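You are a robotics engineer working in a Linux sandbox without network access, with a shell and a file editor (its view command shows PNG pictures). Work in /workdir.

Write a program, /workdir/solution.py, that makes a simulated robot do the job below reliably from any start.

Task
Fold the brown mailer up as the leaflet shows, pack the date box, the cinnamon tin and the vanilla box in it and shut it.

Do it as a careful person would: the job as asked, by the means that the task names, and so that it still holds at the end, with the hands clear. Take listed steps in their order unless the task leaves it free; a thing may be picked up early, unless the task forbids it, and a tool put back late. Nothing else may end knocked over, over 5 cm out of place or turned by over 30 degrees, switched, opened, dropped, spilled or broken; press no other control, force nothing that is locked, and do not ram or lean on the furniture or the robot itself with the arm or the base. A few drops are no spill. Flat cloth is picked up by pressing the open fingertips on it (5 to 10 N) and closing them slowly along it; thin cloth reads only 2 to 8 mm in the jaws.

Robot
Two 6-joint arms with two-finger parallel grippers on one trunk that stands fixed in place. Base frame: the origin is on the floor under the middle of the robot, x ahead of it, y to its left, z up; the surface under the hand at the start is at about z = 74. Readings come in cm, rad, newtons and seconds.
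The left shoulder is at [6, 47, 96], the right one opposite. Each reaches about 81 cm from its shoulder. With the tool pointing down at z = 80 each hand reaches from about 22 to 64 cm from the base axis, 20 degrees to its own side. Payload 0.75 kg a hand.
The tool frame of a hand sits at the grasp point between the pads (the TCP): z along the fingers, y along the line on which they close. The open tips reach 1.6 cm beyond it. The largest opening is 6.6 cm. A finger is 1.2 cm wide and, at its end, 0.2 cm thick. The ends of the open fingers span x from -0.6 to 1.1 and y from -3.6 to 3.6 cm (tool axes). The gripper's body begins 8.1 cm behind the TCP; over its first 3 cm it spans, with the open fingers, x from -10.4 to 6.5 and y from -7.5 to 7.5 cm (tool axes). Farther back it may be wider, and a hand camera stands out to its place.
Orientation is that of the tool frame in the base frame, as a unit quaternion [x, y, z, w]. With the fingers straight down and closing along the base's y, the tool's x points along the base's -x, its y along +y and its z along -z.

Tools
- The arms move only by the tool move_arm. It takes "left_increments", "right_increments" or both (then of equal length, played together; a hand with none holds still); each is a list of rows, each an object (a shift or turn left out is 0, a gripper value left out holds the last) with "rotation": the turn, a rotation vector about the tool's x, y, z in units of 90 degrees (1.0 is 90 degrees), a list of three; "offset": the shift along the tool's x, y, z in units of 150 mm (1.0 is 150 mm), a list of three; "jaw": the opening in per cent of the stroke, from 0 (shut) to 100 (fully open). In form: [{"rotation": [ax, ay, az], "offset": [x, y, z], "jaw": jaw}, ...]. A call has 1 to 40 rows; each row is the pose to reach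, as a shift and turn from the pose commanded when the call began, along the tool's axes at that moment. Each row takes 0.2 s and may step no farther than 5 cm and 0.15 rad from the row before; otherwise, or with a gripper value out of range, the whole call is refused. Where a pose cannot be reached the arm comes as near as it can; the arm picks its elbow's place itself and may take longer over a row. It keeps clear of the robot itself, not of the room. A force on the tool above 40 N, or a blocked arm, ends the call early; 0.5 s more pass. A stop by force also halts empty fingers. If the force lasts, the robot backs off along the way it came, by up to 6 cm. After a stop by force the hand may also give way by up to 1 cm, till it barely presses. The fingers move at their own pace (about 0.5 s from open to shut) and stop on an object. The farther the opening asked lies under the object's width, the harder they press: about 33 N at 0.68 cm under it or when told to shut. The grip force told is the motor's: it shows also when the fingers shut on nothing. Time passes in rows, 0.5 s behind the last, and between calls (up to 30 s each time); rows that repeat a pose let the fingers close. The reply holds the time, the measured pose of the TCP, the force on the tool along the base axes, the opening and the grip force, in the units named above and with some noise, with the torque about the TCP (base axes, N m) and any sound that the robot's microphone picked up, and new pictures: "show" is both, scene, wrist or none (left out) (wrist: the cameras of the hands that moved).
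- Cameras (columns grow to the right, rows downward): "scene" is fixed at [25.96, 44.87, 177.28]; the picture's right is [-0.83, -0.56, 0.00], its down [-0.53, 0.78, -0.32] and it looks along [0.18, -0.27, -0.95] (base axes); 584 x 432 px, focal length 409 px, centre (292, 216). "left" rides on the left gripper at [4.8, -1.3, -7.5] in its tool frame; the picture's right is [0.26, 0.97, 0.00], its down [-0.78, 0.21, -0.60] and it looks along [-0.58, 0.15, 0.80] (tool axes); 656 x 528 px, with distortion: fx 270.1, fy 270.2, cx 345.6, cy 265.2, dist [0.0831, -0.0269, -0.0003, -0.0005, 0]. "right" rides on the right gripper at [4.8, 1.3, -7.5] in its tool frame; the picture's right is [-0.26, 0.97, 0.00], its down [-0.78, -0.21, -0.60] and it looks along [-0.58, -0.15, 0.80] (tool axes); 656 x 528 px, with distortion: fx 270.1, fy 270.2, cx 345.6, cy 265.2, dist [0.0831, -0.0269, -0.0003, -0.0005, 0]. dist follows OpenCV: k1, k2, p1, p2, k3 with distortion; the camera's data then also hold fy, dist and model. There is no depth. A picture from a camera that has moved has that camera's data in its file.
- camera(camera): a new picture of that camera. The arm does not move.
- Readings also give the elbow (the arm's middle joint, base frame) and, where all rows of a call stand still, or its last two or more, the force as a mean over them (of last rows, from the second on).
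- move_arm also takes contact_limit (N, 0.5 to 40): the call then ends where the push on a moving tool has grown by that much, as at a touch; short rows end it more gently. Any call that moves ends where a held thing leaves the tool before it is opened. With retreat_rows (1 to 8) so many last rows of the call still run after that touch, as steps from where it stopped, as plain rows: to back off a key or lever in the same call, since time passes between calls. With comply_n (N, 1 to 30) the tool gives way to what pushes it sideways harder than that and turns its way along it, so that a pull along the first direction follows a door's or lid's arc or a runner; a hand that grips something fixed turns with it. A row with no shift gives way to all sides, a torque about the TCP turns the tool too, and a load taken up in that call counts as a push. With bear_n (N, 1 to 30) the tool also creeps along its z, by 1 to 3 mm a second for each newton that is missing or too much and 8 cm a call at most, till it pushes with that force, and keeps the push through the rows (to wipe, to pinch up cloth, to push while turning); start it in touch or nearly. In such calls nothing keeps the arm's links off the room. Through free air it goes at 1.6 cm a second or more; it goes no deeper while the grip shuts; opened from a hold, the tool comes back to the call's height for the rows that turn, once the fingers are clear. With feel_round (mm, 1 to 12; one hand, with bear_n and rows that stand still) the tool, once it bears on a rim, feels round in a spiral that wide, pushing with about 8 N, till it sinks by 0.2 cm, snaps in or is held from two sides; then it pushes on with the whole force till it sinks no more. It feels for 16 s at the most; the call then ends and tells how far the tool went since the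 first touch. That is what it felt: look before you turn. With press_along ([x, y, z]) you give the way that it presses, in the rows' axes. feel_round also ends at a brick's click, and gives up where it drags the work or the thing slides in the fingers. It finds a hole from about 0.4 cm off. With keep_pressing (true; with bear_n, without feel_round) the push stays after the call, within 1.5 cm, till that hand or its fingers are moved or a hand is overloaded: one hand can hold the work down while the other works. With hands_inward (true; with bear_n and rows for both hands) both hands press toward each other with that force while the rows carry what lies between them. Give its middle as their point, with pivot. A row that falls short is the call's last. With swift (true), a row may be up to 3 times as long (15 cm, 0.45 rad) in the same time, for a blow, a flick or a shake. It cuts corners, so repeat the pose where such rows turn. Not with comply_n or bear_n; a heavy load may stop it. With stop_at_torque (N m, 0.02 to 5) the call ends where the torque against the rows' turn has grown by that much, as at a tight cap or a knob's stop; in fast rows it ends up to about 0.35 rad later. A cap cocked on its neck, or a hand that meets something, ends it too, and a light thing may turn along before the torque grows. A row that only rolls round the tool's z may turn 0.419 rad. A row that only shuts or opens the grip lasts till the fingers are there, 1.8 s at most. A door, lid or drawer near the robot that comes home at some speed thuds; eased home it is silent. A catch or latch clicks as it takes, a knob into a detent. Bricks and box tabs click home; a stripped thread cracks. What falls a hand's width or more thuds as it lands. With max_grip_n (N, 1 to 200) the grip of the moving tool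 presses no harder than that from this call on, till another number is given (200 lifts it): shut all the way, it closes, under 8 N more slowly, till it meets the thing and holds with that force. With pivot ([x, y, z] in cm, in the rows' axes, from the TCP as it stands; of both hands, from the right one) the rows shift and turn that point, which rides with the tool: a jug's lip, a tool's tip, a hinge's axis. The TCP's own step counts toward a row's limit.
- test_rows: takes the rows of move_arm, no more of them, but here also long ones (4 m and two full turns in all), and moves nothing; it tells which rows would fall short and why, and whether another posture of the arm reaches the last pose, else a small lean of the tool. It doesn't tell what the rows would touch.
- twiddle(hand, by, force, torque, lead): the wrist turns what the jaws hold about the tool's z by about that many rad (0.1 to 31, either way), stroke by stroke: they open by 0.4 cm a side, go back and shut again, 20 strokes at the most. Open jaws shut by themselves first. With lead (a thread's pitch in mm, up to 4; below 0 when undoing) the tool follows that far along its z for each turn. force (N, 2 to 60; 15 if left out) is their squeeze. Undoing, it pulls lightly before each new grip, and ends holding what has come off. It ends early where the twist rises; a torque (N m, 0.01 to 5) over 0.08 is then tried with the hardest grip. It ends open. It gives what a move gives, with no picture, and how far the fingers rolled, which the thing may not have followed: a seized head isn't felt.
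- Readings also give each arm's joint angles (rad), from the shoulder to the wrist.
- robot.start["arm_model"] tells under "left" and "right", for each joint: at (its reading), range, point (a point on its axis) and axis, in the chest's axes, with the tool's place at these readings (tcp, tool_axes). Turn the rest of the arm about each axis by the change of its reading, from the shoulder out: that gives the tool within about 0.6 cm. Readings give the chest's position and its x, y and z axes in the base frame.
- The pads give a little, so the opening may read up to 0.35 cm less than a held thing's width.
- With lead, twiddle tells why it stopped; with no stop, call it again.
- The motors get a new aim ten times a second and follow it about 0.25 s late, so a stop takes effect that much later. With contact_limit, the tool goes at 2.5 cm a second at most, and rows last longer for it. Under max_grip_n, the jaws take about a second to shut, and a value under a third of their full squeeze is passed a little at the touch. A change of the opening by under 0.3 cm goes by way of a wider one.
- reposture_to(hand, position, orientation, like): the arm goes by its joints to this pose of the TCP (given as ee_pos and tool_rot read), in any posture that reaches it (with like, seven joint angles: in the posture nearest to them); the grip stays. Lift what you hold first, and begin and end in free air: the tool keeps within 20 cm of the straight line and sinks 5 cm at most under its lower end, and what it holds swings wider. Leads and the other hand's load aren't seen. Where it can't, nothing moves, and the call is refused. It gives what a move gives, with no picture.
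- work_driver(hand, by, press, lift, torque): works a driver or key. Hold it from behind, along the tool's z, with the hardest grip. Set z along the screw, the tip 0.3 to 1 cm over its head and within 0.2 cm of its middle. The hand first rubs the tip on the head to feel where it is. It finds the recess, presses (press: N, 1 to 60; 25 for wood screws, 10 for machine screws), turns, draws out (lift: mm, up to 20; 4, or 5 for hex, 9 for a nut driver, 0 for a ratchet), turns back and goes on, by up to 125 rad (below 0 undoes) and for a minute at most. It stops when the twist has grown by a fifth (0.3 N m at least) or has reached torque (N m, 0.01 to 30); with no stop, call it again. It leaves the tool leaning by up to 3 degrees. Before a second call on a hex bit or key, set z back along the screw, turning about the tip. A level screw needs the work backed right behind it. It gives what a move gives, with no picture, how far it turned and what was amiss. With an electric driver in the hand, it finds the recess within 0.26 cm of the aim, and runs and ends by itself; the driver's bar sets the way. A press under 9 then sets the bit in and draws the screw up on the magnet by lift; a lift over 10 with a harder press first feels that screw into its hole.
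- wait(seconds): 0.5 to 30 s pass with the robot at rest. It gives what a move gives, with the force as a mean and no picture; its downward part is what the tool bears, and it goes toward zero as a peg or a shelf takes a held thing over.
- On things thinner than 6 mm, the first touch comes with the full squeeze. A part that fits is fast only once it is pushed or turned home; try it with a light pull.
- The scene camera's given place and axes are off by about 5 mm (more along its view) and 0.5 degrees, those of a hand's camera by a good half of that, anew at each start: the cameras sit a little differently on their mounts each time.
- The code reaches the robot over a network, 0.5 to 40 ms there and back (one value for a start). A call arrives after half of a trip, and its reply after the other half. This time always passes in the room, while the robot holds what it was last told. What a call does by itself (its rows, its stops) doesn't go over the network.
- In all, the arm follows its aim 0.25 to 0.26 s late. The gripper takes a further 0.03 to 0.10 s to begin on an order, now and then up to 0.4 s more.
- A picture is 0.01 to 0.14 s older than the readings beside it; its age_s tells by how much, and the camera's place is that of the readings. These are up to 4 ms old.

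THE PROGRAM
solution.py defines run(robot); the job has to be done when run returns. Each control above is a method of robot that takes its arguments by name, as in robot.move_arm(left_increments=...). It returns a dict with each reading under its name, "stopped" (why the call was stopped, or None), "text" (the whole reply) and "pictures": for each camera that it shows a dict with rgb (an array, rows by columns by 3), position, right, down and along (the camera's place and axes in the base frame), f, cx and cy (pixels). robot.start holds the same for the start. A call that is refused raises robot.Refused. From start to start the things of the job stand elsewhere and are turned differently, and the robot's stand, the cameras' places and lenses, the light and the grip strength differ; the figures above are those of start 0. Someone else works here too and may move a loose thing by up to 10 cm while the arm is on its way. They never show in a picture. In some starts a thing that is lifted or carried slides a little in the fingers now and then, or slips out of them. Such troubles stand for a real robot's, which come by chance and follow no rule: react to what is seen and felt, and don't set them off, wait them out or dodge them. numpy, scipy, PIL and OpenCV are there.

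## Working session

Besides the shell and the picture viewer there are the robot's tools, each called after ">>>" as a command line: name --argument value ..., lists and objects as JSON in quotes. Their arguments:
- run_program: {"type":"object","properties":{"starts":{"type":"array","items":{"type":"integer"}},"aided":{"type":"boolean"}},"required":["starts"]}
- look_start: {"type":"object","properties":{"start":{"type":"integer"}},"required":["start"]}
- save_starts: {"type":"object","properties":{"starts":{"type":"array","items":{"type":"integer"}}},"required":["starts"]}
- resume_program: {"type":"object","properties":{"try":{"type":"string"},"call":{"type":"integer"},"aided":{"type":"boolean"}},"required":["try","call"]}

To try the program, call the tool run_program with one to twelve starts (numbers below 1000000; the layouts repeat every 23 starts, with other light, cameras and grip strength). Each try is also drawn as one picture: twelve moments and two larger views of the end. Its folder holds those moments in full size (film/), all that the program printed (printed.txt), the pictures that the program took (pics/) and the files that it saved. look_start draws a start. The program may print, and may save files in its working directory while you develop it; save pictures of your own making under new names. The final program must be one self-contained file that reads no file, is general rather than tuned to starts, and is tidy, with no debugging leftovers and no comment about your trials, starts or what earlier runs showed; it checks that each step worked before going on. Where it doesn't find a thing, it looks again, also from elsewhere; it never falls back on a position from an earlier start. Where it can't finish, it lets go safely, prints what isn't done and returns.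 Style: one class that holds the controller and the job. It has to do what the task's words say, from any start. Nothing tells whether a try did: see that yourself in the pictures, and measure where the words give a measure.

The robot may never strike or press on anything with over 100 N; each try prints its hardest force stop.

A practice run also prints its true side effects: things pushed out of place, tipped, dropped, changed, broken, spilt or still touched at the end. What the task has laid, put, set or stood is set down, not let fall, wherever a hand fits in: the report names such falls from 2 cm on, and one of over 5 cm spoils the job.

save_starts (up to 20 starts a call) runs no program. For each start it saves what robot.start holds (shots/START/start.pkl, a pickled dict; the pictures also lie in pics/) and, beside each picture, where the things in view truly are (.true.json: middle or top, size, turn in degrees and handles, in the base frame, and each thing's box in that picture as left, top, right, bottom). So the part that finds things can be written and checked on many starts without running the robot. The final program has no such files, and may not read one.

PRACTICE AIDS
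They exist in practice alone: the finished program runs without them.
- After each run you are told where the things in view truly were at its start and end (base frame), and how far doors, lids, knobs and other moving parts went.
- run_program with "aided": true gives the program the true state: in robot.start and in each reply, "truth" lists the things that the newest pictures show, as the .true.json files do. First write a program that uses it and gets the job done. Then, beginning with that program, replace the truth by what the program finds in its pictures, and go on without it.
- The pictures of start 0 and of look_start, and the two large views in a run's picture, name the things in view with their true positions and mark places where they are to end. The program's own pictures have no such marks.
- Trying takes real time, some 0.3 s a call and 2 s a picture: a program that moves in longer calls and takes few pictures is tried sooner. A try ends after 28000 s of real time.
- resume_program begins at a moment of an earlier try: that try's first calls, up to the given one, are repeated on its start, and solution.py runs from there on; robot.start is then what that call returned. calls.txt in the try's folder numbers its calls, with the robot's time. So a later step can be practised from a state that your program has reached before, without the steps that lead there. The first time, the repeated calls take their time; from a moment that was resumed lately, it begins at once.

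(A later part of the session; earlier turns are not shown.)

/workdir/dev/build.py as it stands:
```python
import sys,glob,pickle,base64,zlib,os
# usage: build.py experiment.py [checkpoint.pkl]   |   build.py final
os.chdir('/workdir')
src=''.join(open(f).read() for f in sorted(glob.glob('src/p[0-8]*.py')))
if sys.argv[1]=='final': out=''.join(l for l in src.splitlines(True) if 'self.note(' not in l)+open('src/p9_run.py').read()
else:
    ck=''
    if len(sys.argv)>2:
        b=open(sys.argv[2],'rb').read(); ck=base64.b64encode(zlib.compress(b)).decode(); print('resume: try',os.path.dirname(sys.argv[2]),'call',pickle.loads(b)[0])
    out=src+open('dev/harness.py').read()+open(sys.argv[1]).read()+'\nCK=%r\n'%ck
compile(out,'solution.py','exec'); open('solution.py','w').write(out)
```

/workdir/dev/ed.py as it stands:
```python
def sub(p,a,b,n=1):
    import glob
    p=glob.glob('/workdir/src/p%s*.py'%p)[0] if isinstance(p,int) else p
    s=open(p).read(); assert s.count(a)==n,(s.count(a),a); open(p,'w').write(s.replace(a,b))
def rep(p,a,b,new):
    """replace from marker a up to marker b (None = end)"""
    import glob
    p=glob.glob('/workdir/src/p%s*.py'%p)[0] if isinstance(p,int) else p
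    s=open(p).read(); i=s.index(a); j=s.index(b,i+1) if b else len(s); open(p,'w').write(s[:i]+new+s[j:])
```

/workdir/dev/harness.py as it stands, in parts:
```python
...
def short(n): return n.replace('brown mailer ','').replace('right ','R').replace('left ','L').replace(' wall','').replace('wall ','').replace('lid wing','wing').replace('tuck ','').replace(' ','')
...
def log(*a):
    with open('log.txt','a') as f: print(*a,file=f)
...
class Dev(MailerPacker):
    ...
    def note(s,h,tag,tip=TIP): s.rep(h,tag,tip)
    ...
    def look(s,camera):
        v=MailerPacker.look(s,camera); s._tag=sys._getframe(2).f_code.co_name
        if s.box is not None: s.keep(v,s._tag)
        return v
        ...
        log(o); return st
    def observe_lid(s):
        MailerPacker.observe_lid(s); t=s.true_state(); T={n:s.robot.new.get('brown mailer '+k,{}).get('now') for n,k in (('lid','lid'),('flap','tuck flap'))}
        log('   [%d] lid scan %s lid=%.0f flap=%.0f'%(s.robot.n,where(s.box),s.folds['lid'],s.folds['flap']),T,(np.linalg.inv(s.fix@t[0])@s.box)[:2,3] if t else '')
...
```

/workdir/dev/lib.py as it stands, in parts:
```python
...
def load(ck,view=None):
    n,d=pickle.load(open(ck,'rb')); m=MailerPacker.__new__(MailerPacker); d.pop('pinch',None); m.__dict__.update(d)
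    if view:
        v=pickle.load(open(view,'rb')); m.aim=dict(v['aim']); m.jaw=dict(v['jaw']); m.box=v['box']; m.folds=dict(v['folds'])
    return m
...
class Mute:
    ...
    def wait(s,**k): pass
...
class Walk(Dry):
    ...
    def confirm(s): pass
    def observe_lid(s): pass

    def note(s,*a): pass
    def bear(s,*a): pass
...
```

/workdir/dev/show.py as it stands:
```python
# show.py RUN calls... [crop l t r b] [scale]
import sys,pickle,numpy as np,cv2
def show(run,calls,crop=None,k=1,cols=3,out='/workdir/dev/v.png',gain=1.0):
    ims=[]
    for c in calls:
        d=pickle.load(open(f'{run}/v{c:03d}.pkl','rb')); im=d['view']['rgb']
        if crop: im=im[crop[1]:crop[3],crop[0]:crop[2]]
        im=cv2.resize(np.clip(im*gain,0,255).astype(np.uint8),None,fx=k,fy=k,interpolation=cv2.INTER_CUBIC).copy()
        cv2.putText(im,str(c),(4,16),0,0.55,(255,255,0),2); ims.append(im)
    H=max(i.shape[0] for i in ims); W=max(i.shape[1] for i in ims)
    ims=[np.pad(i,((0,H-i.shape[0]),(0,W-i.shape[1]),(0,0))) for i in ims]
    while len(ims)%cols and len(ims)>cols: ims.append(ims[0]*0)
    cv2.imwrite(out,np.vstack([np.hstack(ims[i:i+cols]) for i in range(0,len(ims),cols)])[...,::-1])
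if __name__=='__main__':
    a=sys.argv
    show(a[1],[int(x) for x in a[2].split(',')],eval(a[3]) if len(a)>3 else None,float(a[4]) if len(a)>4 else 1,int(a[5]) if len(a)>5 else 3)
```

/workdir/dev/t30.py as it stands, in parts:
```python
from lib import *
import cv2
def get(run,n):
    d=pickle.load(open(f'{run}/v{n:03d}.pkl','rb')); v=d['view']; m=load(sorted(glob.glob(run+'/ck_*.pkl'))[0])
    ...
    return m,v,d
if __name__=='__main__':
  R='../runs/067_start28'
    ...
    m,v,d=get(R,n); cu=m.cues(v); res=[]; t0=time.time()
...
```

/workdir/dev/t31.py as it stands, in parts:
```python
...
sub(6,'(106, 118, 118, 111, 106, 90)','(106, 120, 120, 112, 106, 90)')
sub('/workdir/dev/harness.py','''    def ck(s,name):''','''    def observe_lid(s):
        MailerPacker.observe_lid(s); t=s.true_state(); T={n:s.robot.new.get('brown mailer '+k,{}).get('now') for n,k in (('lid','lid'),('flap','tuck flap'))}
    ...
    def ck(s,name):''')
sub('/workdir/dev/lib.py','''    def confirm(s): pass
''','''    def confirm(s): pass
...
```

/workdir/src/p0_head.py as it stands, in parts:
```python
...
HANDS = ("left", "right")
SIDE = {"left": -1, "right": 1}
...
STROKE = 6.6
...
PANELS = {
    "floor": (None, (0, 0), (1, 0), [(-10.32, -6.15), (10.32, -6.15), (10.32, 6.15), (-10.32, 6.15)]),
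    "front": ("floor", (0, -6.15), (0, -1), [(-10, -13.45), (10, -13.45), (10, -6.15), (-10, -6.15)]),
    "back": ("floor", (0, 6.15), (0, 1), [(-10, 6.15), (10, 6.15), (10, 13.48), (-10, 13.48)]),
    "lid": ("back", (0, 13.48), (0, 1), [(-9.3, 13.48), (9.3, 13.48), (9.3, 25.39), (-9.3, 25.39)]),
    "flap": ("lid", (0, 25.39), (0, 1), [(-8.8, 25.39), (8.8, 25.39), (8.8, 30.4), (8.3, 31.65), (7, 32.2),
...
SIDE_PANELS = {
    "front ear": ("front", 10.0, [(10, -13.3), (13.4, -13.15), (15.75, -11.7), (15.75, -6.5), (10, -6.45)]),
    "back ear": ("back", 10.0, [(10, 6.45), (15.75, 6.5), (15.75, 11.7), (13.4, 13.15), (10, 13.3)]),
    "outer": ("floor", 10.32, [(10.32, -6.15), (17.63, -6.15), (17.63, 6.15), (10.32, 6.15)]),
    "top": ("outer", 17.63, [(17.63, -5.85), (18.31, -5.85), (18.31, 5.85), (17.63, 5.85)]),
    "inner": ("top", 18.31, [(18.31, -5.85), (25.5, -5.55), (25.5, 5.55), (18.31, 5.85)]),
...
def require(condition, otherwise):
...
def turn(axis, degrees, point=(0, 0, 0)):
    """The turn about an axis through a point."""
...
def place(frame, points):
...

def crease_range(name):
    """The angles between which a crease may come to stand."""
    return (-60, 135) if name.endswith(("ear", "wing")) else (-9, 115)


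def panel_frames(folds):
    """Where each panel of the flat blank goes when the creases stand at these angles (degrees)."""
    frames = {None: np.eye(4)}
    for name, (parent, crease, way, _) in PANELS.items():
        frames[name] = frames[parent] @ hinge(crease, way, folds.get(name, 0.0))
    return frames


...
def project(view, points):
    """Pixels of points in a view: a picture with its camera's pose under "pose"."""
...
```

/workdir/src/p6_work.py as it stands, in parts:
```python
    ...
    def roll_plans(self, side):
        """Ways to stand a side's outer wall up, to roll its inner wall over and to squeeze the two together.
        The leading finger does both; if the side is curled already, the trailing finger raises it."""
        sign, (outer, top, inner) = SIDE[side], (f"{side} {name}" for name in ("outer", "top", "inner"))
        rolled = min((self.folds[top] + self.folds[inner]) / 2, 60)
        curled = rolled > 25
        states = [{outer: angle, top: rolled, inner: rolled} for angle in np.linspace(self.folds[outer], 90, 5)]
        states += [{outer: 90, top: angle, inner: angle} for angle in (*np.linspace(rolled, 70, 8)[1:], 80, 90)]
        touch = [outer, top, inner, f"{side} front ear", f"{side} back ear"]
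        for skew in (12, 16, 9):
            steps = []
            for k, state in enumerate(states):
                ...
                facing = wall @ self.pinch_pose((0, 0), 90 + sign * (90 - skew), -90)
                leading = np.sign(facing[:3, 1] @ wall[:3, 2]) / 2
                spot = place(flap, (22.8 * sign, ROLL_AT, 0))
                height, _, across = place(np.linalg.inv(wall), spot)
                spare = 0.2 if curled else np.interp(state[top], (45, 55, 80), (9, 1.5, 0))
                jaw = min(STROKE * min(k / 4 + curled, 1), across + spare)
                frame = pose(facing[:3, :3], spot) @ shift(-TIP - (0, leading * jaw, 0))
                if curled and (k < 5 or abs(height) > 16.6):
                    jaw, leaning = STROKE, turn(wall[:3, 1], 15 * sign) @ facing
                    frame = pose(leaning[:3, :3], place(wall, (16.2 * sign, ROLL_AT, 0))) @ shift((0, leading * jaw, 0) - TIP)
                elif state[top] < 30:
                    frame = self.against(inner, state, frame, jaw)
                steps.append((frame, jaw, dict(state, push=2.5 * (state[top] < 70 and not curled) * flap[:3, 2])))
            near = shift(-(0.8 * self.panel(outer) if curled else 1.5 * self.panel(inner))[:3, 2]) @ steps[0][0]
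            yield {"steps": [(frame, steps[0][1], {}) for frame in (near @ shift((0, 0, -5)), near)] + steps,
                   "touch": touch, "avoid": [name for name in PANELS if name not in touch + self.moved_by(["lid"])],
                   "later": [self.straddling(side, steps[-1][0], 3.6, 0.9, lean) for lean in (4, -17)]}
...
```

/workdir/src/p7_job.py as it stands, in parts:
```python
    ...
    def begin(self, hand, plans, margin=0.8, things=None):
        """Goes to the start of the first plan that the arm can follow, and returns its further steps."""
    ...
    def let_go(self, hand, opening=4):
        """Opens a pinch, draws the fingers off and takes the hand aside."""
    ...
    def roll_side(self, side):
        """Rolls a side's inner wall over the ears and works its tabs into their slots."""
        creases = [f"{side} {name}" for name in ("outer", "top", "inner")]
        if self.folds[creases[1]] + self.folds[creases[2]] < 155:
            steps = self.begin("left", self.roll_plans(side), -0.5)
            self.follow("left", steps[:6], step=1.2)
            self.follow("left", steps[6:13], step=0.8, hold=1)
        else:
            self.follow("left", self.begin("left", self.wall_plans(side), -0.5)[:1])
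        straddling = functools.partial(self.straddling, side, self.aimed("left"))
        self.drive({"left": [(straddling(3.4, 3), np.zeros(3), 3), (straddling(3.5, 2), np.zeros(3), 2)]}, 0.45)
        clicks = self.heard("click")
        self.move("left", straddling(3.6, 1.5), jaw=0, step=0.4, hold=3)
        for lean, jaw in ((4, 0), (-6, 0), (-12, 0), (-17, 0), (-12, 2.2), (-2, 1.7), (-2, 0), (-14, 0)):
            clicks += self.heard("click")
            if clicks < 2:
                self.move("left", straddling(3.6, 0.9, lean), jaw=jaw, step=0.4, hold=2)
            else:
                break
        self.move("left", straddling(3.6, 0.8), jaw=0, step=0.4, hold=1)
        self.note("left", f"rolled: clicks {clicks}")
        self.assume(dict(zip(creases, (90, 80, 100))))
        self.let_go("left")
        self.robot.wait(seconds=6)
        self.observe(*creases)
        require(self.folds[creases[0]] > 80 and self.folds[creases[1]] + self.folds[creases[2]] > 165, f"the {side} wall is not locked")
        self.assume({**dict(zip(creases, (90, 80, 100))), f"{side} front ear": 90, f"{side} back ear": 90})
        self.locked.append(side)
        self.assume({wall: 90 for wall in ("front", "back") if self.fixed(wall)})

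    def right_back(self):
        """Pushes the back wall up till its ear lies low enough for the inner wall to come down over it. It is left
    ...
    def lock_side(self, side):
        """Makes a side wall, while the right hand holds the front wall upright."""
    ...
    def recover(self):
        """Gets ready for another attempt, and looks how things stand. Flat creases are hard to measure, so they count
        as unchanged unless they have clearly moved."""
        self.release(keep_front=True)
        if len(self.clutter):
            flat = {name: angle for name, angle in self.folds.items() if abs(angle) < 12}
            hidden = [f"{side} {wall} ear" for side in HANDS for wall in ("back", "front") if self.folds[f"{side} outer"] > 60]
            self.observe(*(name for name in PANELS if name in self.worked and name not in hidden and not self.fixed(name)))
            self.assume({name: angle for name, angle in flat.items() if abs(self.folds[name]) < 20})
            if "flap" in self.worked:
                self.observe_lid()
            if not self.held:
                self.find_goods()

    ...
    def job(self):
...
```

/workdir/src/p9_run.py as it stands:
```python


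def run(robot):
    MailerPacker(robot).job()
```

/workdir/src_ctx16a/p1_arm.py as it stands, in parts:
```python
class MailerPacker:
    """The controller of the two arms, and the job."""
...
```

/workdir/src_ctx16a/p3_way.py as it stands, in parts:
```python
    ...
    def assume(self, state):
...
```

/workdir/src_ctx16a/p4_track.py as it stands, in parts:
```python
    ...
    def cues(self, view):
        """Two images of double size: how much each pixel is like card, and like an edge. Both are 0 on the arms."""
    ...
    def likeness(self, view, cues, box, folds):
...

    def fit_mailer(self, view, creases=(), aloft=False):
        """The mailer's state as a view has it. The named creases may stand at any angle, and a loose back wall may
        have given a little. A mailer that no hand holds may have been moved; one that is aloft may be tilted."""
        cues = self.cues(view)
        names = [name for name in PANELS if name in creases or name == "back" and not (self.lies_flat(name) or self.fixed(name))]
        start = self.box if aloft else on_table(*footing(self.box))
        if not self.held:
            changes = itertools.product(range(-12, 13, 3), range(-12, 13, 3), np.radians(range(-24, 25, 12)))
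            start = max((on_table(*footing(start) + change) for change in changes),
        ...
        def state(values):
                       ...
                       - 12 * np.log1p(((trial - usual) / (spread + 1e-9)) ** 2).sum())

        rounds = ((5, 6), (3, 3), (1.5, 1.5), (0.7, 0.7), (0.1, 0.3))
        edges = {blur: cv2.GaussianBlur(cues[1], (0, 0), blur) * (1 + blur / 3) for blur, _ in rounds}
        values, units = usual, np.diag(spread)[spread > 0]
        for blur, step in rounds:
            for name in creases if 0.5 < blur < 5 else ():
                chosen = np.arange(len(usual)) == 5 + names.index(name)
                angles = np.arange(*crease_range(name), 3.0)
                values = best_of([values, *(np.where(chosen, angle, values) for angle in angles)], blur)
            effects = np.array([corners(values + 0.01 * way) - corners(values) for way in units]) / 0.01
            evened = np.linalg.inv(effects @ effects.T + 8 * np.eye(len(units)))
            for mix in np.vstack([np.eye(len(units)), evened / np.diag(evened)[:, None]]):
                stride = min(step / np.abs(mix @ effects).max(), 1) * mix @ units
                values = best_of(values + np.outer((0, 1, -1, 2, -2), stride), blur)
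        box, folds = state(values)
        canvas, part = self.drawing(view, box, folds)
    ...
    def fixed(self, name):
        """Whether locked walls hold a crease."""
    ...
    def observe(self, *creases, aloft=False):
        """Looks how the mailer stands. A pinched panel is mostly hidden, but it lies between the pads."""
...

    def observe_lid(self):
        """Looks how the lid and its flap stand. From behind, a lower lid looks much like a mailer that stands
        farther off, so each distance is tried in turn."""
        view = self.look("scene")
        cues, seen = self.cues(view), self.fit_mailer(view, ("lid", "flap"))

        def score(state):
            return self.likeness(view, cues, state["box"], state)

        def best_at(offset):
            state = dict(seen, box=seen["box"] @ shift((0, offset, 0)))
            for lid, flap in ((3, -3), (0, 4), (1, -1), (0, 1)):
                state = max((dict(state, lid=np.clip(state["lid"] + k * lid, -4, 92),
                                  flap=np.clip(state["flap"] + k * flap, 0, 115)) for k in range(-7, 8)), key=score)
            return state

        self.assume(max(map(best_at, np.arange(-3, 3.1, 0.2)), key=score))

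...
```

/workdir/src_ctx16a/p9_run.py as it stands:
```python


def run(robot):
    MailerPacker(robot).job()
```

>>> resume_program --try "runs/070_start72" --call 200 --aided true

```text
start 72: the program ran to its end; ended at 423 s after 52 calls; force stops 0; side effects: kit box front is still touched; picture: runs/074_start72/film.png
truly, at the start (base frame, cm): brown mailer middle [27.9, 23.3, 74.1], turned -86.0 degrees; date box middle [44.2, -33.7, 76.4], turned -3.0 degrees; brown mailer inside top [28.3, 23.3, 74.3], turned -86.0 degrees; cinnamon tin middle [44.2, -25.2, 76.4], turned 0.0 degrees; vanilla box middle [44.2, -17.5, 76.4], turned 3.0 degrees; brown mailer right back ear middle [38.3, 11.2, 74.1], turned to 0.0 degrees (shut 90.0, open 0.0); brown mailer right outer wall middle [28.8, 9.3, 74.1], turned to 0.0 degrees (shut 90.0, open 0.0); brown mailer right wall top middle [29.0, 5.3, 74.1], turned to 0.0 degrees (shut 90.0, open 0.0); brown mailer right inner wall middle [29.3, 1.4, 74.1], turned to 0.0 degrees (shut 90.0, open 0.0); brown mailer back wall middle [37.7, 23.9, 74.1], turned to -0.0 degrees (shut 90.0, open 0.0); brown mailer right lid wing middle [48.0, 12.6, 74.1], turned to 0.0 degrees (shut 90.0, open 0.0); brown mailer right front ear middle [19.0, 9.9, 74.1], turned to -0.0 degrees (shut 90.0, open 0.0); goods board middle [44.2, -25.7, 74.8], turned 0.0 degrees; brown mailer lid middle [47.3, 24.5, 74.1], turned to -0.0 degrees (shut 90.0, open 0.0); brown mailer front wall middle [18.1, 22.6, 74.1], turned to 0.0 degrees (shut 90.0, open 0.0); brown mailer left back ear middle [36.7, 36.6, 74.1], turned to 0.0 degrees (shut 90.0, open 0.0)
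truly, at the end (base frame, cm): brown mailer middle [38.6, 20.9, 74.2], turned -91.0 degrees; date box middle [44.2, -33.7, 76.4], turned -3.0 degrees; brown mailer inside top [39.0, 20.9, 74.3], turned -91.0 degrees; cinnamon tin middle [44.2, -25.2, 76.4], turned 0.0 degrees; vanilla box middle [44.2, -17.5, 76.4], turned 3.0 degrees; brown mailer right front ear middle [32.2, 8.3, 77.7], turned to 0.7 degrees (shut 90.0, open 0.0); brown mailer front wall middle [32.5, 21.0, 77.8], turned to 90.1 degrees (shut 90.0, open 0.0); brown mailer right outer wall middle [38.3, 6.9, 74.2], turned to 0.4 degrees (shut 90.0, open 0.0); brown mailer right wall top middle [38.2, 2.9, 74.2], turned to -0.2 degrees (shut 90.0, open 0.0); brown mailer right back ear middle [45.4, 8.1, 77.6], turned to -14.7 degrees (shut 90.0, open 0.0); brown mailer back wall middle [45.0, 20.8, 77.8], turned to 86.3 degrees (shut 90.0, open 0.0); brown mailer right lid wing middle [45.4, 8.8, 87.4], turned to 1.0 degrees (shut 90.0, open 0.0); brown mailer right inner wall middle [38.1, -1.0, 74.2], turned to -0.1 degrees (shut 90.0, open 0.0); brown mailer lid middle [45.7, 20.7, 87.4], turned to -1.2 degrees (shut 90.0, open 0.0); brown mailer left inner wall middle [38.8, 30.5, 78.0], turned to 100.5 degrees (shut 90.0, open 0.0); brown mailer left wall top middle [38.8, 30.9, 81.5], turned to 78.8 degrees (shut 90.0, open 0.0)
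truly, parts that move: brown mailer right back ear turns from 90 (shut) to 0 (open) degrees: 0 at the start, -14.7 to 0 on the way, -14.7 at the end; brown mailer right outer wall turns from 90 (shut) to 0 (open) degrees: 0 at the start, 0 to 0.5 on the way, 0.4 at the end; brown mailer right wall top turns from 90 (shut) to 0 (open) degrees: 0 at the start, -0.2 to 0 on the way, -0.2 at the end; brown mailer right inner wall turns from 90 (shut) to 0 (open) degrees: 0 at the start, -0.1 to 0 on the way, -0.1 at the end; brown mailer back wall turns from 90 (shut) to 0 (open) degrees: -0 at the start, -0 to 86.3 on the way, 86.3 at the end; brown mailer right lid wing turns from 90 (shut) to 0 (open) degrees: 0 at the start, 0 to 1 on the way, 1 at the end; brown mailer right front ear turns from 90 (shut) to 0 (open) degrees: -0 at the start, -0 to 0.8 on the way, 0.7 at the end; brown mailer lid turns from 90 (shut) to 0 (open) degrees: -0 at the start, -1.2 to 0.1 on the way, -1.2 at the end
```

```bash
cd /workdir; cut -c1-230 runs/074_start72/log.txt | sed 's/ floor\[.*//'
```

```text
   [202] experiment (38.6 20.7 -91) moved [0.4 0.4 0. ] [0. 0. 0.] back=82 Louter=43
   [203] t=339.4 peek start front=91 Rbackear=-15 back=81 Lfrontear=96 Lbackear=88
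   [209] right_back (38.6 20.7 -91) moved [0. 0. 0.] [0. 0. 0.] back=81
   [211] right_back (38.6 20.7 -91) moved [0. 0. 0.] [0. 0. 0.] back=81
   [213] right_back (38.6 20.7 -91) moved [0. 0. 0.] [0. 0. 0.] back=81
   [215] right_back (38.6 20.7 -91) moved [0. 0. 0.] [0. 0. 0.] back=82
   [217] right_back (38.6 20.8 -91) moved [0. 0. 0.] [0. 0. 0.] back=83
   [219] right_back (38.6 20.8 -91) moved [0. 0. 0.] [0. 0. 0.] back=84
   [221] right_back (38.6 20.8 -91) moved [0. 0. 0.] [0. 0. 0.] back=85
   [223] right_back (38.6 20.9 -91) moved [-0.1  0.   0. ] [0. 0. 0.] back=86
   [229] right_back (38.6 21.0 -91) moved [-0.1  0.   0. ] [0. 0. 0.] back=87
   [230] t=379.7 peek righted front=90 Rbackear=-15 back=86 Lfrontear=96 Lbackear=88
   [241] heard: click, click
   [242] rolled: clicks 2 l tip [-10.   -1.3   3.7] err [0.1 0.2 0.1] F [ 1.3  3.1 -1.5] w 0.86
   [250] roll_side (38.6 20.9 -91) moved [0.1 0.1 0. ] [0. 0. 0.] Louter=90 Ltop=67 Linner=111  ERR [ 0.2  0.  -0.1] [0. 0. 0.] Lfrontear 90 not 97 Linner 100 not 111
   [252] t=412.9 peek rolled front=90 Rbackear=-15 back=86 Lfrontear=90 Linner=100
```

```bash
cd /workdir/dev; cat > e1.py <<'EOF'
UPTO=3
def experiment(m):
    global UPRIGHT
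    m.observe('left outer','back'); UPRIGHT=92
    try: m.right_back()
    except RuntimeError: pass
    UPRIGHT=86; m.peek('over')
    try: m.job()
    finally: m.locked=[]; m.peek('rolled',('scene','left'))
EOF
cd ..; python3 dev/build.py dev/e1.py runs/070_start72/ck_c200.pkl
```

```text
resume: try runs/070_start72 call 200
```

>>> resume_program --try "runs/070_start72" --call 200 --aided true

```text
start 72: the program ran to its end; ended at 434 s after 58 calls; force stops 0; side effects: kit box front is still touched; picture: runs/075_start72/film.png
truly, at the start (base frame, cm): brown mailer middle [27.9, 23.3, 74.1], turned -86.0 degrees; date box middle [44.2, -33.7, 76.4], turned -3.0 degrees; brown mailer inside top [28.3, 23.3, 74.3], turned -86.0 degrees; cinnamon tin middle [44.2, -25.2, 76.4], turned 0.0 degrees; vanilla box middle [44.2, -17.5, 76.4], turned 3.0 degrees; brown mailer right back ear middle [38.3, 11.2, 74.1], turned to 0.0 degrees (shut 90.0, open 0.0); brown mailer right outer wall middle [28.8, 9.3, 74.1], turned to 0.0 degrees (shut 90.0, open 0.0); brown mailer right wall top middle [29.0, 5.3, 74.1], turned to 0.0 degrees (shut 90.0, open 0.0); brown mailer right inner wall middle [29.3, 1.4, 74.1], turned to 0.0 degrees (shut 90.0, open 0.0); brown mailer back wall middle [37.7, 23.9, 74.1], turned to -0.0 degrees (shut 90.0, open 0.0); brown mailer right lid wing middle [48.0, 12.6, 74.1], turned to 0.0 degrees (shut 90.0, open 0.0); brown mailer right front ear middle [19.0, 9.9, 74.1], turned to -0.0 degrees (shut 90.0, open 0.0); goods board middle [44.2, -25.7, 74.8], turned 0.0 degrees; brown mailer lid middle [47.3, 24.5, 74.1], turned to -0.0 degrees (shut 90.0, open 0.0); brown mailer front wall middle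 [18.1, 22.6, 74.1], turned to 0.0 degrees (shut 90.0, open 0.0); brown mailer left back ear middle [36.7, 36.6, 74.1], turned to 0.0 degrees (shut 90.0, open 0.0)
truly, at the end (base frame, cm): brown mailer middle [38.6, 20.8, 74.1], turned -91.0 degrees; date box middle [44.2, -33.7, 76.4], turned -3.0 degrees; brown mailer inside top [39.0, 20.8, 74.3], turned -91.0 degrees; cinnamon tin middle [44.2, -25.2, 76.4], turned 0.0 degrees; vanilla box middle [44.2, -17.5, 76.4], turned 3.0 degrees; brown mailer right front ear middle [32.1, 8.1, 77.7], turned to 0.7 degrees (shut 90.0, open 0.0); brown mailer front wall middle [32.3, 20.9, 77.8], turned to 87.8 degrees (shut 90.0, open 0.0); brown mailer right outer wall middle [38.3, 6.8, 74.2], turned to 0.5 degrees (shut 90.0, open 0.0); brown mailer right wall top middle [38.2, 2.8, 74.2], turned to -0.2 degrees (shut 90.0, open 0.0); brown mailer right back ear middle [45.4, 8.0, 77.6], turned to -14.8 degrees (shut 90.0, open 0.0); brown mailer right lid wing middle [45.4, 8.7, 87.4], turned to 0.9 degrees (shut 90.0, open 0.0); brown mailer back wall middle [45.0, 20.6, 77.8], turned to 86.0 degrees (shut 90.0, open 0.0); brown mailer right inner wall middle [38.2, -1.1, 74.2], turned to -0.1 degrees (shut 90.0, open 0.0); brown mailer lid middle [45.7, 20.6, 87.4], turned to -0.2 degrees (shut 90.0, open 0.0); brown mailer left inner wall middle [38.8, 30.4, 78.0], turned to 104.9 degrees (shut 90.0, open 0.0); brown mailer left wall top middle [38.8, 30.8, 81.5], turned to 74.3 degrees (shut 90.0, open 0.0)
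truly, parts that move: brown mailer right back ear turns from 90 (shut) to 0 (open) degrees: 0 at the start, -14.8 to 0 on the way, -14.8 at the end; brown mailer right outer wall turns from 90 (shut) to 0 (open) degrees: 0 at the start, 0 to 1.3 on the way, 0.5 at the end; brown mailer right wall top turns from 90 (shut) to 0 (open) degrees: 0 at the start, -0.2 to 0 on the way, -0.2 at the end; brown mailer right inner wall turns from 90 (shut) to 0 (open) degrees: 0 at the start, -0.1 to 0 on the way, -0.1 at the end; brown mailer back wall turns from 90 (shut) to 0 (open) degrees: -0 at the start, -0 to 91.7 on the way, 86 at the end; brown mailer right lid wing turns from 90 (shut) to 0 (open) degrees: 0 at the start, 0 to 1 on the way, 0.9 at the end; brown mailer right front ear turns from 90 (shut) to 0 (open) degrees: -0 at the start, -0 to 0.8 on the way, 0.7 at the end; brown mailer lid turns from 90 (shut) to 0 (open) degrees: -0 at the start, -0.2 to 0.1 on the way, -0.2 at the end
up to here
```

```bash
cd /workdir; cut -c1-200 runs/075_start72/log.txt | sed 's/ floor\[.*//' | grep -v "right_back .*moved"
```

```text
   [202] experiment (38.6 20.7 -91) moved [0.4 0.4 0. ] [0. 0. 0.] back=82 Louter=43
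   [236] t=390.8 peek over front=90 Rbackear=-15 back=92 Lfrontear=96 Lbackear=88
   [238] hold_front (38.6 20.8 -91) moved [0. 0. 0.] [0. 0. 0.] 
   [248] heard: click, click
   [249] rolled: clicks 2 l tip [-10.   -1.3   3.7] err [0.1 0.2 0.1] F [ 1.4  1.9 -0.3] w 0.86
   [256] roll_side (38.6 20.7 -91) moved [0.1 0.  0. ] [0. 0. 0.] back=86 Louter=90 Ltop=73 Linner=107  ERR [0.2 0.  0. ] [0. 0. 0.] Lfrontear 90 not 97
== ck s3 call 256 t=423
   [258] t=423.4 peek rolled front=88 Rbackear=-15 back=86 Lfrontear=90 Linner=105
```

```bash
cd /workdir/dev; cat > e1.py <<'EOF'
UPTO=3
def experiment(m):
    m.observe('left outer','back')
    steps = m.begin("left", m.roll_plans('left'), -0.5)
    m.follow("left", steps[:6], step=1.2); m.follow("left", steps[6:13], step=0.8, hold=1); m.robot.wait(seconds=12)
    m.let_go('left'); m.recover(); m.peek('curled')
    o=m.follow
    def follow(h,steps,**k):
        for s in steps:
            o(h,[s],**k)
            if 'left top' in s[2]: m.note(h,str({short(n):round(a) for n,a in s[2].items() if n!='push'}))
    m.follow=follow
    try: m.lock_side('left')
    finally: m.locked=[]; m.peek('rolled',('scene','left'))
EOF
cd ..; python3 dev/build.py dev/e1.py runs/070_start72/ck_c200.pkl
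```

```text
resume: try runs/070_start72 call 200
```

>>> resume_program --try "runs/070_start72" --call 200 --aided true

```text
start 72: the program ran to its end; ended at 417 s after 23 calls; force stops 0; side effects: kit box front is still touched; picture: runs/076_start72/film.png
truly, at the start (base frame, cm): brown mailer middle [27.9, 23.3, 74.1], turned -86.0 degrees; date box middle [44.2, -33.7, 76.4], turned -3.0 degrees; brown mailer inside top [28.3, 23.3, 74.3], turned -86.0 degrees; cinnamon tin middle [44.2, -25.2, 76.4], turned 0.0 degrees; vanilla box middle [44.2, -17.5, 76.4], turned 3.0 degrees; brown mailer right back ear middle [38.3, 11.2, 74.1], turned to 0.0 degrees (shut 90.0, open 0.0); brown mailer right outer wall middle [28.8, 9.3, 74.1], turned to 0.0 degrees (shut 90.0, open 0.0); brown mailer right wall top middle [29.0, 5.3, 74.1], turned to 0.0 degrees (shut 90.0, open 0.0); brown mailer right inner wall middle [29.3, 1.4, 74.1], turned to 0.0 degrees (shut 90.0, open 0.0); brown mailer back wall middle [37.7, 23.9, 74.1], turned to -0.0 degrees (shut 90.0, open 0.0); brown mailer right lid wing middle [48.0, 12.6, 74.1], turned to 0.0 degrees (shut 90.0, open 0.0); brown mailer right front ear middle [19.0, 9.9, 74.1], turned to -0.0 degrees (shut 90.0, open 0.0); goods board middle [44.2, -25.7, 74.8], turned 0.0 degrees; brown mailer lid middle [47.3, 24.5, 74.1], turned to -0.0 degrees (shut 90.0, open 0.0); brown mailer front wall middle [18.1, 22.6, 74.1], turned to 0.0 degrees (shut 90.0, open 0.0); brown mailer left back ear middle [36.7, 36.6, 74.1], turned to 0.0 degrees (shut 90.0, open 0.0)
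truly, at the end (base frame, cm): brown mailer middle [38.5, 20.9, 74.1], turned -91.0 degrees; date box middle [44.2, -33.7, 76.4], turned -3.0 degrees; brown mailer inside top [38.9, 20.8, 74.3], turned -91.0 degrees; cinnamon tin middle [44.2, -25.2, 76.4], turned 0.0 degrees; vanilla box middle [44.2, -17.5, 76.4], turned 3.0 degrees; brown mailer right front ear middle [32.1, 8.2, 77.7], turned to 0.8 degrees (shut 90.0, open 0.0); brown mailer front wall middle [32.3, 21.0, 77.8], turned to 88.7 degrees (shut 90.0, open 0.0); brown mailer right outer wall middle [38.2, 6.9, 74.2], turned to 0.4 degrees (shut 90.0, open 0.0); brown mailer right wall top middle [38.2, 2.9, 74.2], turned to -0.2 degrees (shut 90.0, open 0.0); brown mailer right back ear middle [45.6, 8.1, 77.6], turned to -14.7 degrees (shut 90.0, open 0.0); brown mailer back wall middle [45.1, 20.7, 77.8], turned to 82.8 degrees (shut 90.0, open 0.0); brown mailer right lid wing middle [46.0, 8.8, 87.4], turned to 1.0 degrees (shut 90.0, open 0.0); brown mailer right inner wall middle [38.1, -1.1, 74.2], turned to -0.1 degrees (shut 90.0, open 0.0); brown mailer lid middle [46.3, 20.7, 87.3], turned to 0.1 degrees (shut 90.0, open 0.0); brown mailer left front ear middle [35.2, 30.7, 77.7], turned to 95.2 degrees (shut 90.0, open 0.0); brown mailer left back ear middle [42.5, 30.9, 78.0], turned to 87.9 degrees (shut 90.0, open 0.0)
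truly, parts that move: brown mailer right back ear turns from 90 (shut) to 0 (open) degrees: 0 at the start, -14.7 to 0 on the way, -14.7 at the end; brown mailer right outer wall turns from 90 (shut) to 0 (open) degrees: 0 at the start, 0 to 0.5 on the way, 0.4 at the end; brown mailer right wall top turns from 90 (shut) to 0 (open) degrees: 0 at the start, -0.2 to 0 on the way, -0.2 at the end; brown mailer right inner wall turns from 90 (shut) to 0 (open) degrees: 0 at the start, -0.1 to 0 on the way, -0.1 at the end; brown mailer back wall turns from 90 (shut) to 0 (open) degrees: -0 at the start, -0 to 82.8 on the way, 82.8 at the end; brown mailer right lid wing turns from 90 (shut) to 0 (open) degrees: 0 at the start, 0 to 1 on the way, 1 at the end; brown mailer right front ear turns from 90 (shut) to 0 (open) degrees: -0 at the start, -0 to 0.8 on the way, 0.8 at the end; brown mailer lid turns from 90 (shut) to 0 (open) degrees: -0 at the start, -0 to 0.1 on the way, 0.1 at the end
    ~~~~~~~~~~^^^^^^^^^^^^^^^^^^^^^^^^^^^^^^^^^^^^^^^^^^^^^^^^^^^^^^
  File "solution.py", line 1430, in carry
    require(plan, "the mailer has no clear way")
    ~~~~~~~^^^^^^^^^^^^^^^^^^^^^^^^^^^^^^^^^^^^^
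  File "solution.py", line 91, in require
    raise RuntimeError(otherwise)
RuntimeError: the mailer has no clear way
```

```bash
cd /workdir; cut -c1-200 runs/076_start72/log.txt | sed 's/ floor\[.*//' | grep -v "right_back .*moved"
```

```text
   [202] experiment (38.6 20.7 -91) moved [0.4 0.4 0. ] [0. 0. 0.] back=82 Louter=43
   [218] recover (38.6 20.8 -91) moved [-0.1  0.   0. ] [0. 0. 0.] front=90 back=83 Louter=-8 Ltop=64 Linner=66 Rbackear=-13
   [219] t=378.8 peek curled front=90 Rbackear=-15 back=83 Lfrontear=95 Lbackear=88
   [221] hold_front (38.6 21.0 -91) moved [-0.2  0.   0. ] [0. 0. 0.] 
   [223] t=387.2 peek rolled front=89 Rbackear=-15 back=83 Lfrontear=95 Lbackear=88
```

```bash
cd /workdir/dev; python3 - <<'EOF'
from ed import *
rep(0,"def crease_range(name):","def panel_frames(","")
sub(4,"np.arange(*crease_range(name), 3.0)","np.arange(*self.crease_range(name), 3.0)")
sub(4,"    def fit_mailer(self,",'''    def crease_range(self, name):
        """The angles between which a crease may come to stand. A side that has been rolled never lies flat again."""
        if name.endswith("outer") and name.replace("outer", "top") in self.worked:
            return 36, 100
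        return (-60, 135) if name.endswith(("ear", "wing")) else (-9, 115)

    def fit_mailer(self,''')
EOF
cd ..; python3 dev/build.py dev/e1.py runs/070_start72/ck_c200.pkl
```

```text
resume: try runs/070_start72 call 200
```

>>> resume_program --try "runs/070_start72" --call 200 --aided true

```text
start 72: the program ran to its end; ended at 423 s after 52 calls; force stops 1, the hardest at 45 N; side effects: kit box front is still touched; kit box left inner is still touched; picture: runs/077_start72/film.png
truly, at the start (base frame, cm): brown mailer middle [27.9, 23.3, 74.1], turned -86.0 degrees; date box middle [44.2, -33.7, 76.4], turned -3.0 degrees; brown mailer inside top [28.3, 23.3, 74.3], turned -86.0 degrees; cinnamon tin middle [44.2, -25.2, 76.4], turned 0.0 degrees; vanilla box middle [44.2, -17.5, 76.4], turned 3.0 degrees; brown mailer right back ear middle [38.3, 11.2, 74.1], turned to 0.0 degrees (shut 90.0, open 0.0); brown mailer right outer wall middle [28.8, 9.3, 74.1], turned to 0.0 degrees (shut 90.0, open 0.0); brown mailer right wall top middle [29.0, 5.3, 74.1], turned to 0.0 degrees (shut 90.0, open 0.0); brown mailer right inner wall middle [29.3, 1.4, 74.1], turned to 0.0 degrees (shut 90.0, open 0.0); brown mailer back wall middle [37.7, 23.9, 74.1], turned to -0.0 degrees (shut 90.0, open 0.0); brown mailer right lid wing middle [48.0, 12.6, 74.1], turned to 0.0 degrees (shut 90.0, open 0.0); brown mailer right front ear middle [19.0, 9.9, 74.1], turned to -0.0 degrees (shut 90.0, open 0.0); goods board middle [44.2, -25.7, 74.8], turned 0.0 degrees; brown mailer lid middle [47.3, 24.5, 74.1], turned to -0.0 degrees (shut 90.0, open 0.0); brown mailer front wall middle [18.1, 22.6, 74.1], turned to 0.0 degrees (shut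 90.0, open 0.0); brown mailer left back ear middle [36.7, 36.6, 74.1], turned to 0.0 degrees (shut 90.0, open 0.0)
truly, at the end (base frame, cm): brown mailer middle [38.5, 20.9, 74.1], turned -91.0 degrees; date box middle [44.2, -33.7, 76.4], turned -3.0 degrees; brown mailer inside top [38.9, 20.9, 74.3], turned -91.0 degrees; cinnamon tin middle [44.2, -25.2, 76.4], turned 0.0 degrees; vanilla box middle [44.2, -17.5, 76.4], turned 3.0 degrees; brown mailer left inner wall middle [38.7, 33.4, 80.4], turned to 39.5 degrees (shut 90.0, open 0.0); brown mailer left front ear middle [35.2, 30.7, 77.7], turned to 95.0 degrees (shut 90.0, open 0.0); brown mailer right front ear middle [32.1, 8.2, 77.7], turned to 0.8 degrees (shut 90.0, open 0.0); brown mailer left back ear middle [42.2, 30.6, 77.8], turned to 93.1 degrees (shut 90.0, open 0.0); brown mailer left outer wall middle [38.7, 34.1, 76.3], turned to 36.6 degrees (shut 90.0, open 0.0); brown mailer left wall top middle [38.8, 36.9, 78.8], turned to 82.3 degrees (shut 90.0, open 0.0); brown mailer front wall middle [32.3, 21.0, 77.8], turned to 88.8 degrees (shut 90.0, open 0.0); brown mailer left lid wing middle [45.5, 32.7, 87.4], turned to 0.6 degrees (shut 90.0, open 0.0); brown mailer right outer wall middle [38.2, 6.9, 74.2], turned to 0.3 degrees (shut 90.0, open 0.0); brown mailer right wall top middle [38.2, 2.9, 74.2], turned to -0.2 degrees (shut 90.0, open 0.0); brown mailer back wall middle [44.8, 20.8, 77.8], turned to 87.1 degrees (shut 90.0, open 0.0)
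truly, parts that move: brown mailer right back ear turns from 90 (shut) to 0 (open) degrees: 0 at the start, -14.7 to 0 on the way, -14.7 at the end; brown mailer right outer wall turns from 90 (shut) to 0 (open) degrees: 0 at the start, 0 to 0.5 on the way, 0.3 at the end; brown mailer right wall top turns from 90 (shut) to 0 (open) degrees: 0 at the start, -0.2 to 0 on the way, -0.2 at the end; brown mailer right inner wall turns from 90 (shut) to 0 (open) degrees: 0 at the start, -0.1 to 0 on the way, -0.1 at the end; brown mailer back wall turns from 90 (shut) to 0 (open) degrees: -0 at the start, -0 to 87.1 on the way, 87.1 at the end; brown mailer right lid wing turns from 90 (shut) to 0 (open) degrees: 0 at the start, 0 to 1 on the way, 1 at the end; brown mailer right front ear turns from 90 (shut) to 0 (open) degrees: -0 at the start, -0 to 0.8 on the way, 0.8 at the end; brown mailer lid turns from 90 (shut) to 0 (open) degrees: -0 at the start, -0 to 0.1 on the way, 0.1 at the end
    r=MailerPacker.play(s,orders,options)
  File "solution.py", line 398, in play
    require(not stop, stop)
    ~~~~~~~^^^^^^^^^^^^^^^^
  File "solution.py", line 91, in require
    raise RuntimeError(otherwise)
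RuntimeError: stopped in row 8 (left hand): the force on the tool passed its limit at 45 N (the readings are from after the stop); the commanded pose is now the measured one
```

```bash
cd /workdir; cut -c1-200 runs/077_start72/log.txt | sed 's/ floor\[.*//' | grep -v "right_back .*moved"
```

```text
   [202] experiment (38.6 20.7 -91) moved [0.4 0.4 0. ] [0. 0. 0.] back=82 Louter=43
   [218] recover (38.5 20.9 -90) moved [-0.2 -0.1  0. ] [0. 0. 0.] front=91 back=83 Louter=62 Ltop=85 Linner=96 Rbackear=-13
   [219] t=377.5 peek curled front=90 Rbackear=-15 back=83 Lfrontear=95 Lbackear=88
   [221] hold_front (38.5 20.9 -90) moved [0. 0. 0.] [0. 0. 0.] 
   [250] STOPPED stopped in row 8 (left hand): the force on the tool passed its limit at 45 N (the readings are from after the stop); the commanded pose is now the measured one
   [252] t=422.5 peek rolled Linner=40 Lfrontear=95 Lbackear=93 Louter=37 Ltop=82 front=89 back=87
```

```bash
cd /workdir/dev; cat > t43.py <<'EOF'
from t30 import *
import show
ims=[]
def sc(m,v,cu,st): return m.likeness(v,cu,m.box,dict(m.folds,**st))
for run,n in (('077_start72',218),('070_start72',231),('070_start69',219),('070_start80',232),('070_start79',222),('074_start72',250),('070_start75',212),('072_start72',235)):
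    d=pickle.load(open(f'../runs/{run}/v{n:03d}.pkl','rb')); v=d['view']; m=load(sorted(glob.glob('../runs/070_'+run[4:]+'/ck_*.pkl'))[0])
    v['log']=np.log(cv2.GaussianBlur(v['rgb'].astype(np.float32),(0,0),0.7)+4); m.box=d['box']; m.folds=dict(d['folds']); m.held=d['held']
    st=m.fit_mailer(v,('back',)) ; m.assume(st); cu=m.cues(v)
    res=sorted(((sc(m,v,cu,{'left outer':o,'left top':t,'left inner':s-t}),o,t,s) for o in range(33,100,3) for s in range(60,195,6) for t in (int(s*0.25),int(s*0.5),int(s*0.65))),reverse=True)
    print(run,n,{k[18:]:d['truth'][k]['now'] for k in d['new'] if 'left' in k and 'wall' in k},' '.join('%.0f:(%d,%d,sum %d)'%r for r in res[:4]),'| locked %.0f'%sc(m,v,cu,{'left outer':90,'left top':80,'left inner':100}))
    c=project(v,place(m.box,(-11,0,4))).astype(int); ims.append(cv2.resize(v['rgb'][c[1]-50:c[1]+50,c[0]-50:c[0]+50],None,fx=3.5,fy=3.5,interpolation=cv2.INTER_CUBIC))
cv2.imwrite('v.png',np.vstack([np.hstack(ims[:4]),np.hstack(ims[4:])])[...,::-1])
EOF
OMP_NUM_THREADS=1 python3 t43.py
```

```text
077_start72 218 {} 10523:(51,19,sum 78) 10515:(45,54,sum 84) 10512:(60,90,sum 180) 10496:(60,93,sum 186) | locked 9644
070_start72 231 {'inner wall': 72.1} 11124:(45,54,sum 108) 11111:(51,25,sum 102) 11084:(48,51,sum 102) 11081:(39,74,sum 114) | locked 10158
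070_start69 219 {'inner wall': 71.5} 10034:(51,66,sum 102) 10025:(51,51,sum 102) 10003:(54,25,sum 102) 9974:(48,70,sum 108) | locked 8609
070_start80 232 {} 9371:(48,51,sum 102) 9345:(54,24,sum 96) 9341:(51,25,sum 102) 9319:(51,48,sum 96) | locked 8481
070_start79 222 {'inner wall': 66.3} 9821:(48,62,sum 96) 9792:(48,48,sum 96) 9790:(51,45,sum 90) 9712:(51,24,sum 96) | locked 8340
074_start72 250 {'inner wall': 100.5} 9411:(90,90,sum 180) 9381:(93,43,sum 174) 9367:(90,117,sum 180) 9350:(93,45,sum 180) | locked 9421
070_start75 212 {'inner wall': 99.3} 8402:(90,113,sum 174) 8394:(90,43,sum 174) 8380:(90,87,sum 174) 8372:(90,90,sum 180) | locked 8374
072_start72 235 {'inner wall': 109.4} 9783:(93,43,sum 174) 9780:(90,90,sum 180) 9759:(93,45,sum 180) 9718:(90,117,sum 180) | locked 9811
```

View /workdir/dev/v.png

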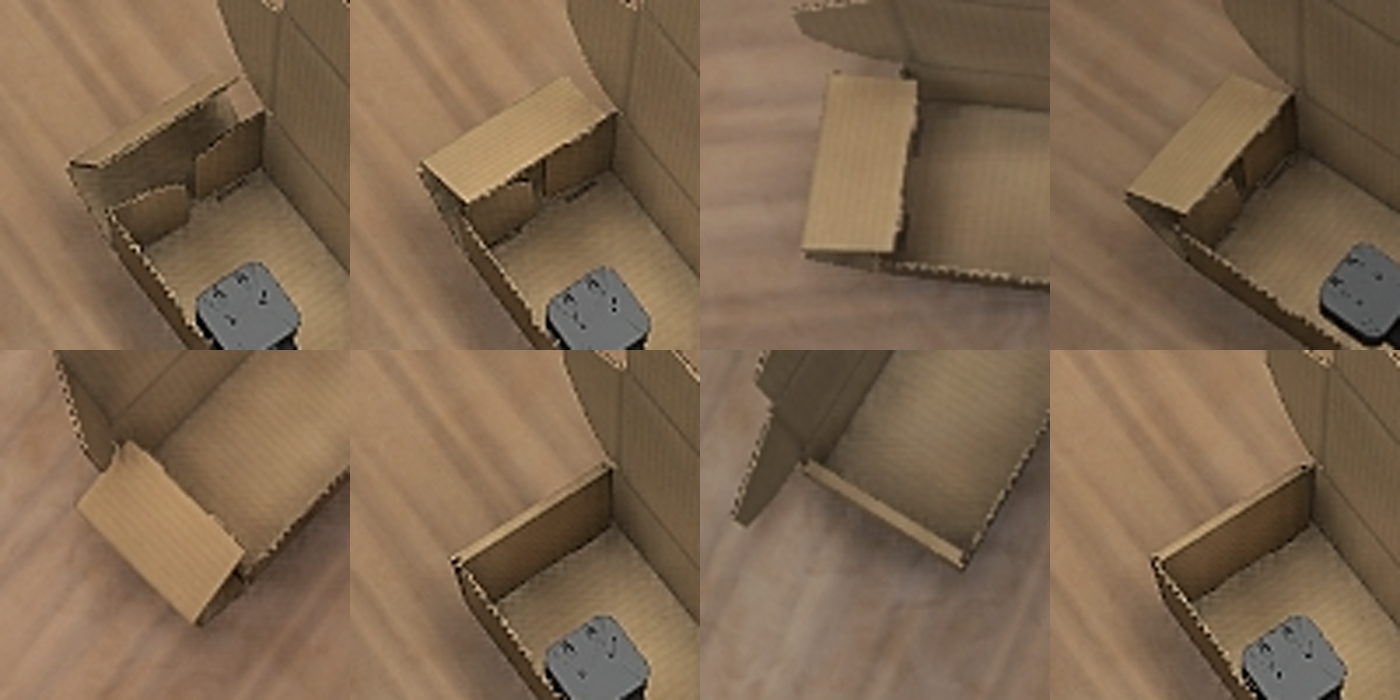

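```bash
cd /workdir/dev; python3 - <<'EOF'
from ed import *
sub(0,"def panel_frames(",'''def crease_range(name):
    """The angles between which a crease may come to stand."""
    return (-60, 135) if name.endswith(("ear", "wing")) else (-9, 115)


def side_creases(side):
    return [f"{side} {name}" for name in ("outer", "top", "inner")]


def panel_frames(''')
sub(4,"np.arange(*self.crease_range(name), 3.0)","np.arange(*crease_range(name), 3.0)")
rep(4,"    def crease_range(self, name):","    def fit_mailer(self,","")
sub(4,"    def observe_lid(self):",'''    def observe_side(self, side):
        """Looks whether a side that has been rolled stands in the mailer, or how far it has sprung open."""
        view = self.look("scene")
        cues, seen = self.cues(view), self.fit_mailer(view)
        shapes = [*itertools.product(range(39, 64, 3), range(0, 121, 6)), *itertools.product((87, 90, 93), range(132, 187, 6))]
        states = ({**seen, **dict(zip(side_creases(side), (outer, 0.45 * curl, 0.55 * curl)))} for outer, curl in shapes)
        self.assume(max(states, key=lambda state: self.likeness(view, cues, state["box"], state)))

    def observe_lid(self):''')
sub(6,'''(outer, top, inner) = SIDE[side], (f"{side} {name}" for name in ("outer", "top", "inner"))''','''(outer, top, inner) = SIDE[side], side_creases(side)''')
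sub(6,"jaw, leaning = STROKE, turn(","jaw, leaning = 5.2, turn(")
sub(7,'''creases = [f"{side} {name}" for name in ("outer", "top", "inner")]
        if self.folds[creases[1]] + self.folds[creases[2]] < 155:''','''creases = side_creases(side)
        if self.folds[creases[0]] < 80:''')
sub(7,'''        self.observe(*creases)
        require(self.folds[creases[0]] > 80 and self.folds[creases[1]] + self.folds[creases[2]] > 165, f"the {side} wall is not locked")''','''        self.observe_side(side)
        require(self.folds[creases[1]] + self.folds[creases[2]] > 165, f"the {side} wall is not locked")''')
sub(7,'''            hidden = [f"{side} {wall} ear" for side in HANDS for wall in ("back", "front") if self.folds[f"{side} outer"] > 60]
            self.observe(*(name for name in PANELS if name in self.worked and name not in hidden and not self.fixed(name)))
''','''            rolled = [side for side in HANDS if f"{side} top" in self.worked and side not in self.locked]
            for side in rolled:
                self.observe_side(side)
            known = [f"{side} {name}" for side in rolled for name in SIDE_PANELS if name != "wing"]
            self.observe(*(name for name in PANELS if name in self.worked and name not in known and not self.fixed(name)))
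''')
sub('/workdir/dev/harness.py',"    def observe_lid(s):",'''    def observe_side(s,side):
        MailerPacker.observe_side(s,side); log('   [%d] side scan'%s.robot.n,[round(s.folds[n]) for n in side_creases(side)],{k[13:]:t['now'] for k,t in s.robot.new.items() if side in k and 'wall' in k})
    def observe_lid(s):''')
sub('/workdir/dev/lib.py',"    def observe_lid(s): pass\n","    def observe_lid(s): pass\n    def observe_side(s,side): pass\n")
EOF
grep -n '"outer", "top", "inner"' ../src/*.py; cd ..; python3 dev/build.py dev/e1.py runs/070_start72/ck_c200.pkl
```

```text
../src/p0_head.py:187:    return [f"{side} {name}" for name in ("outer", "top", "inner")]
resume: try runs/070_start72 call 200
```

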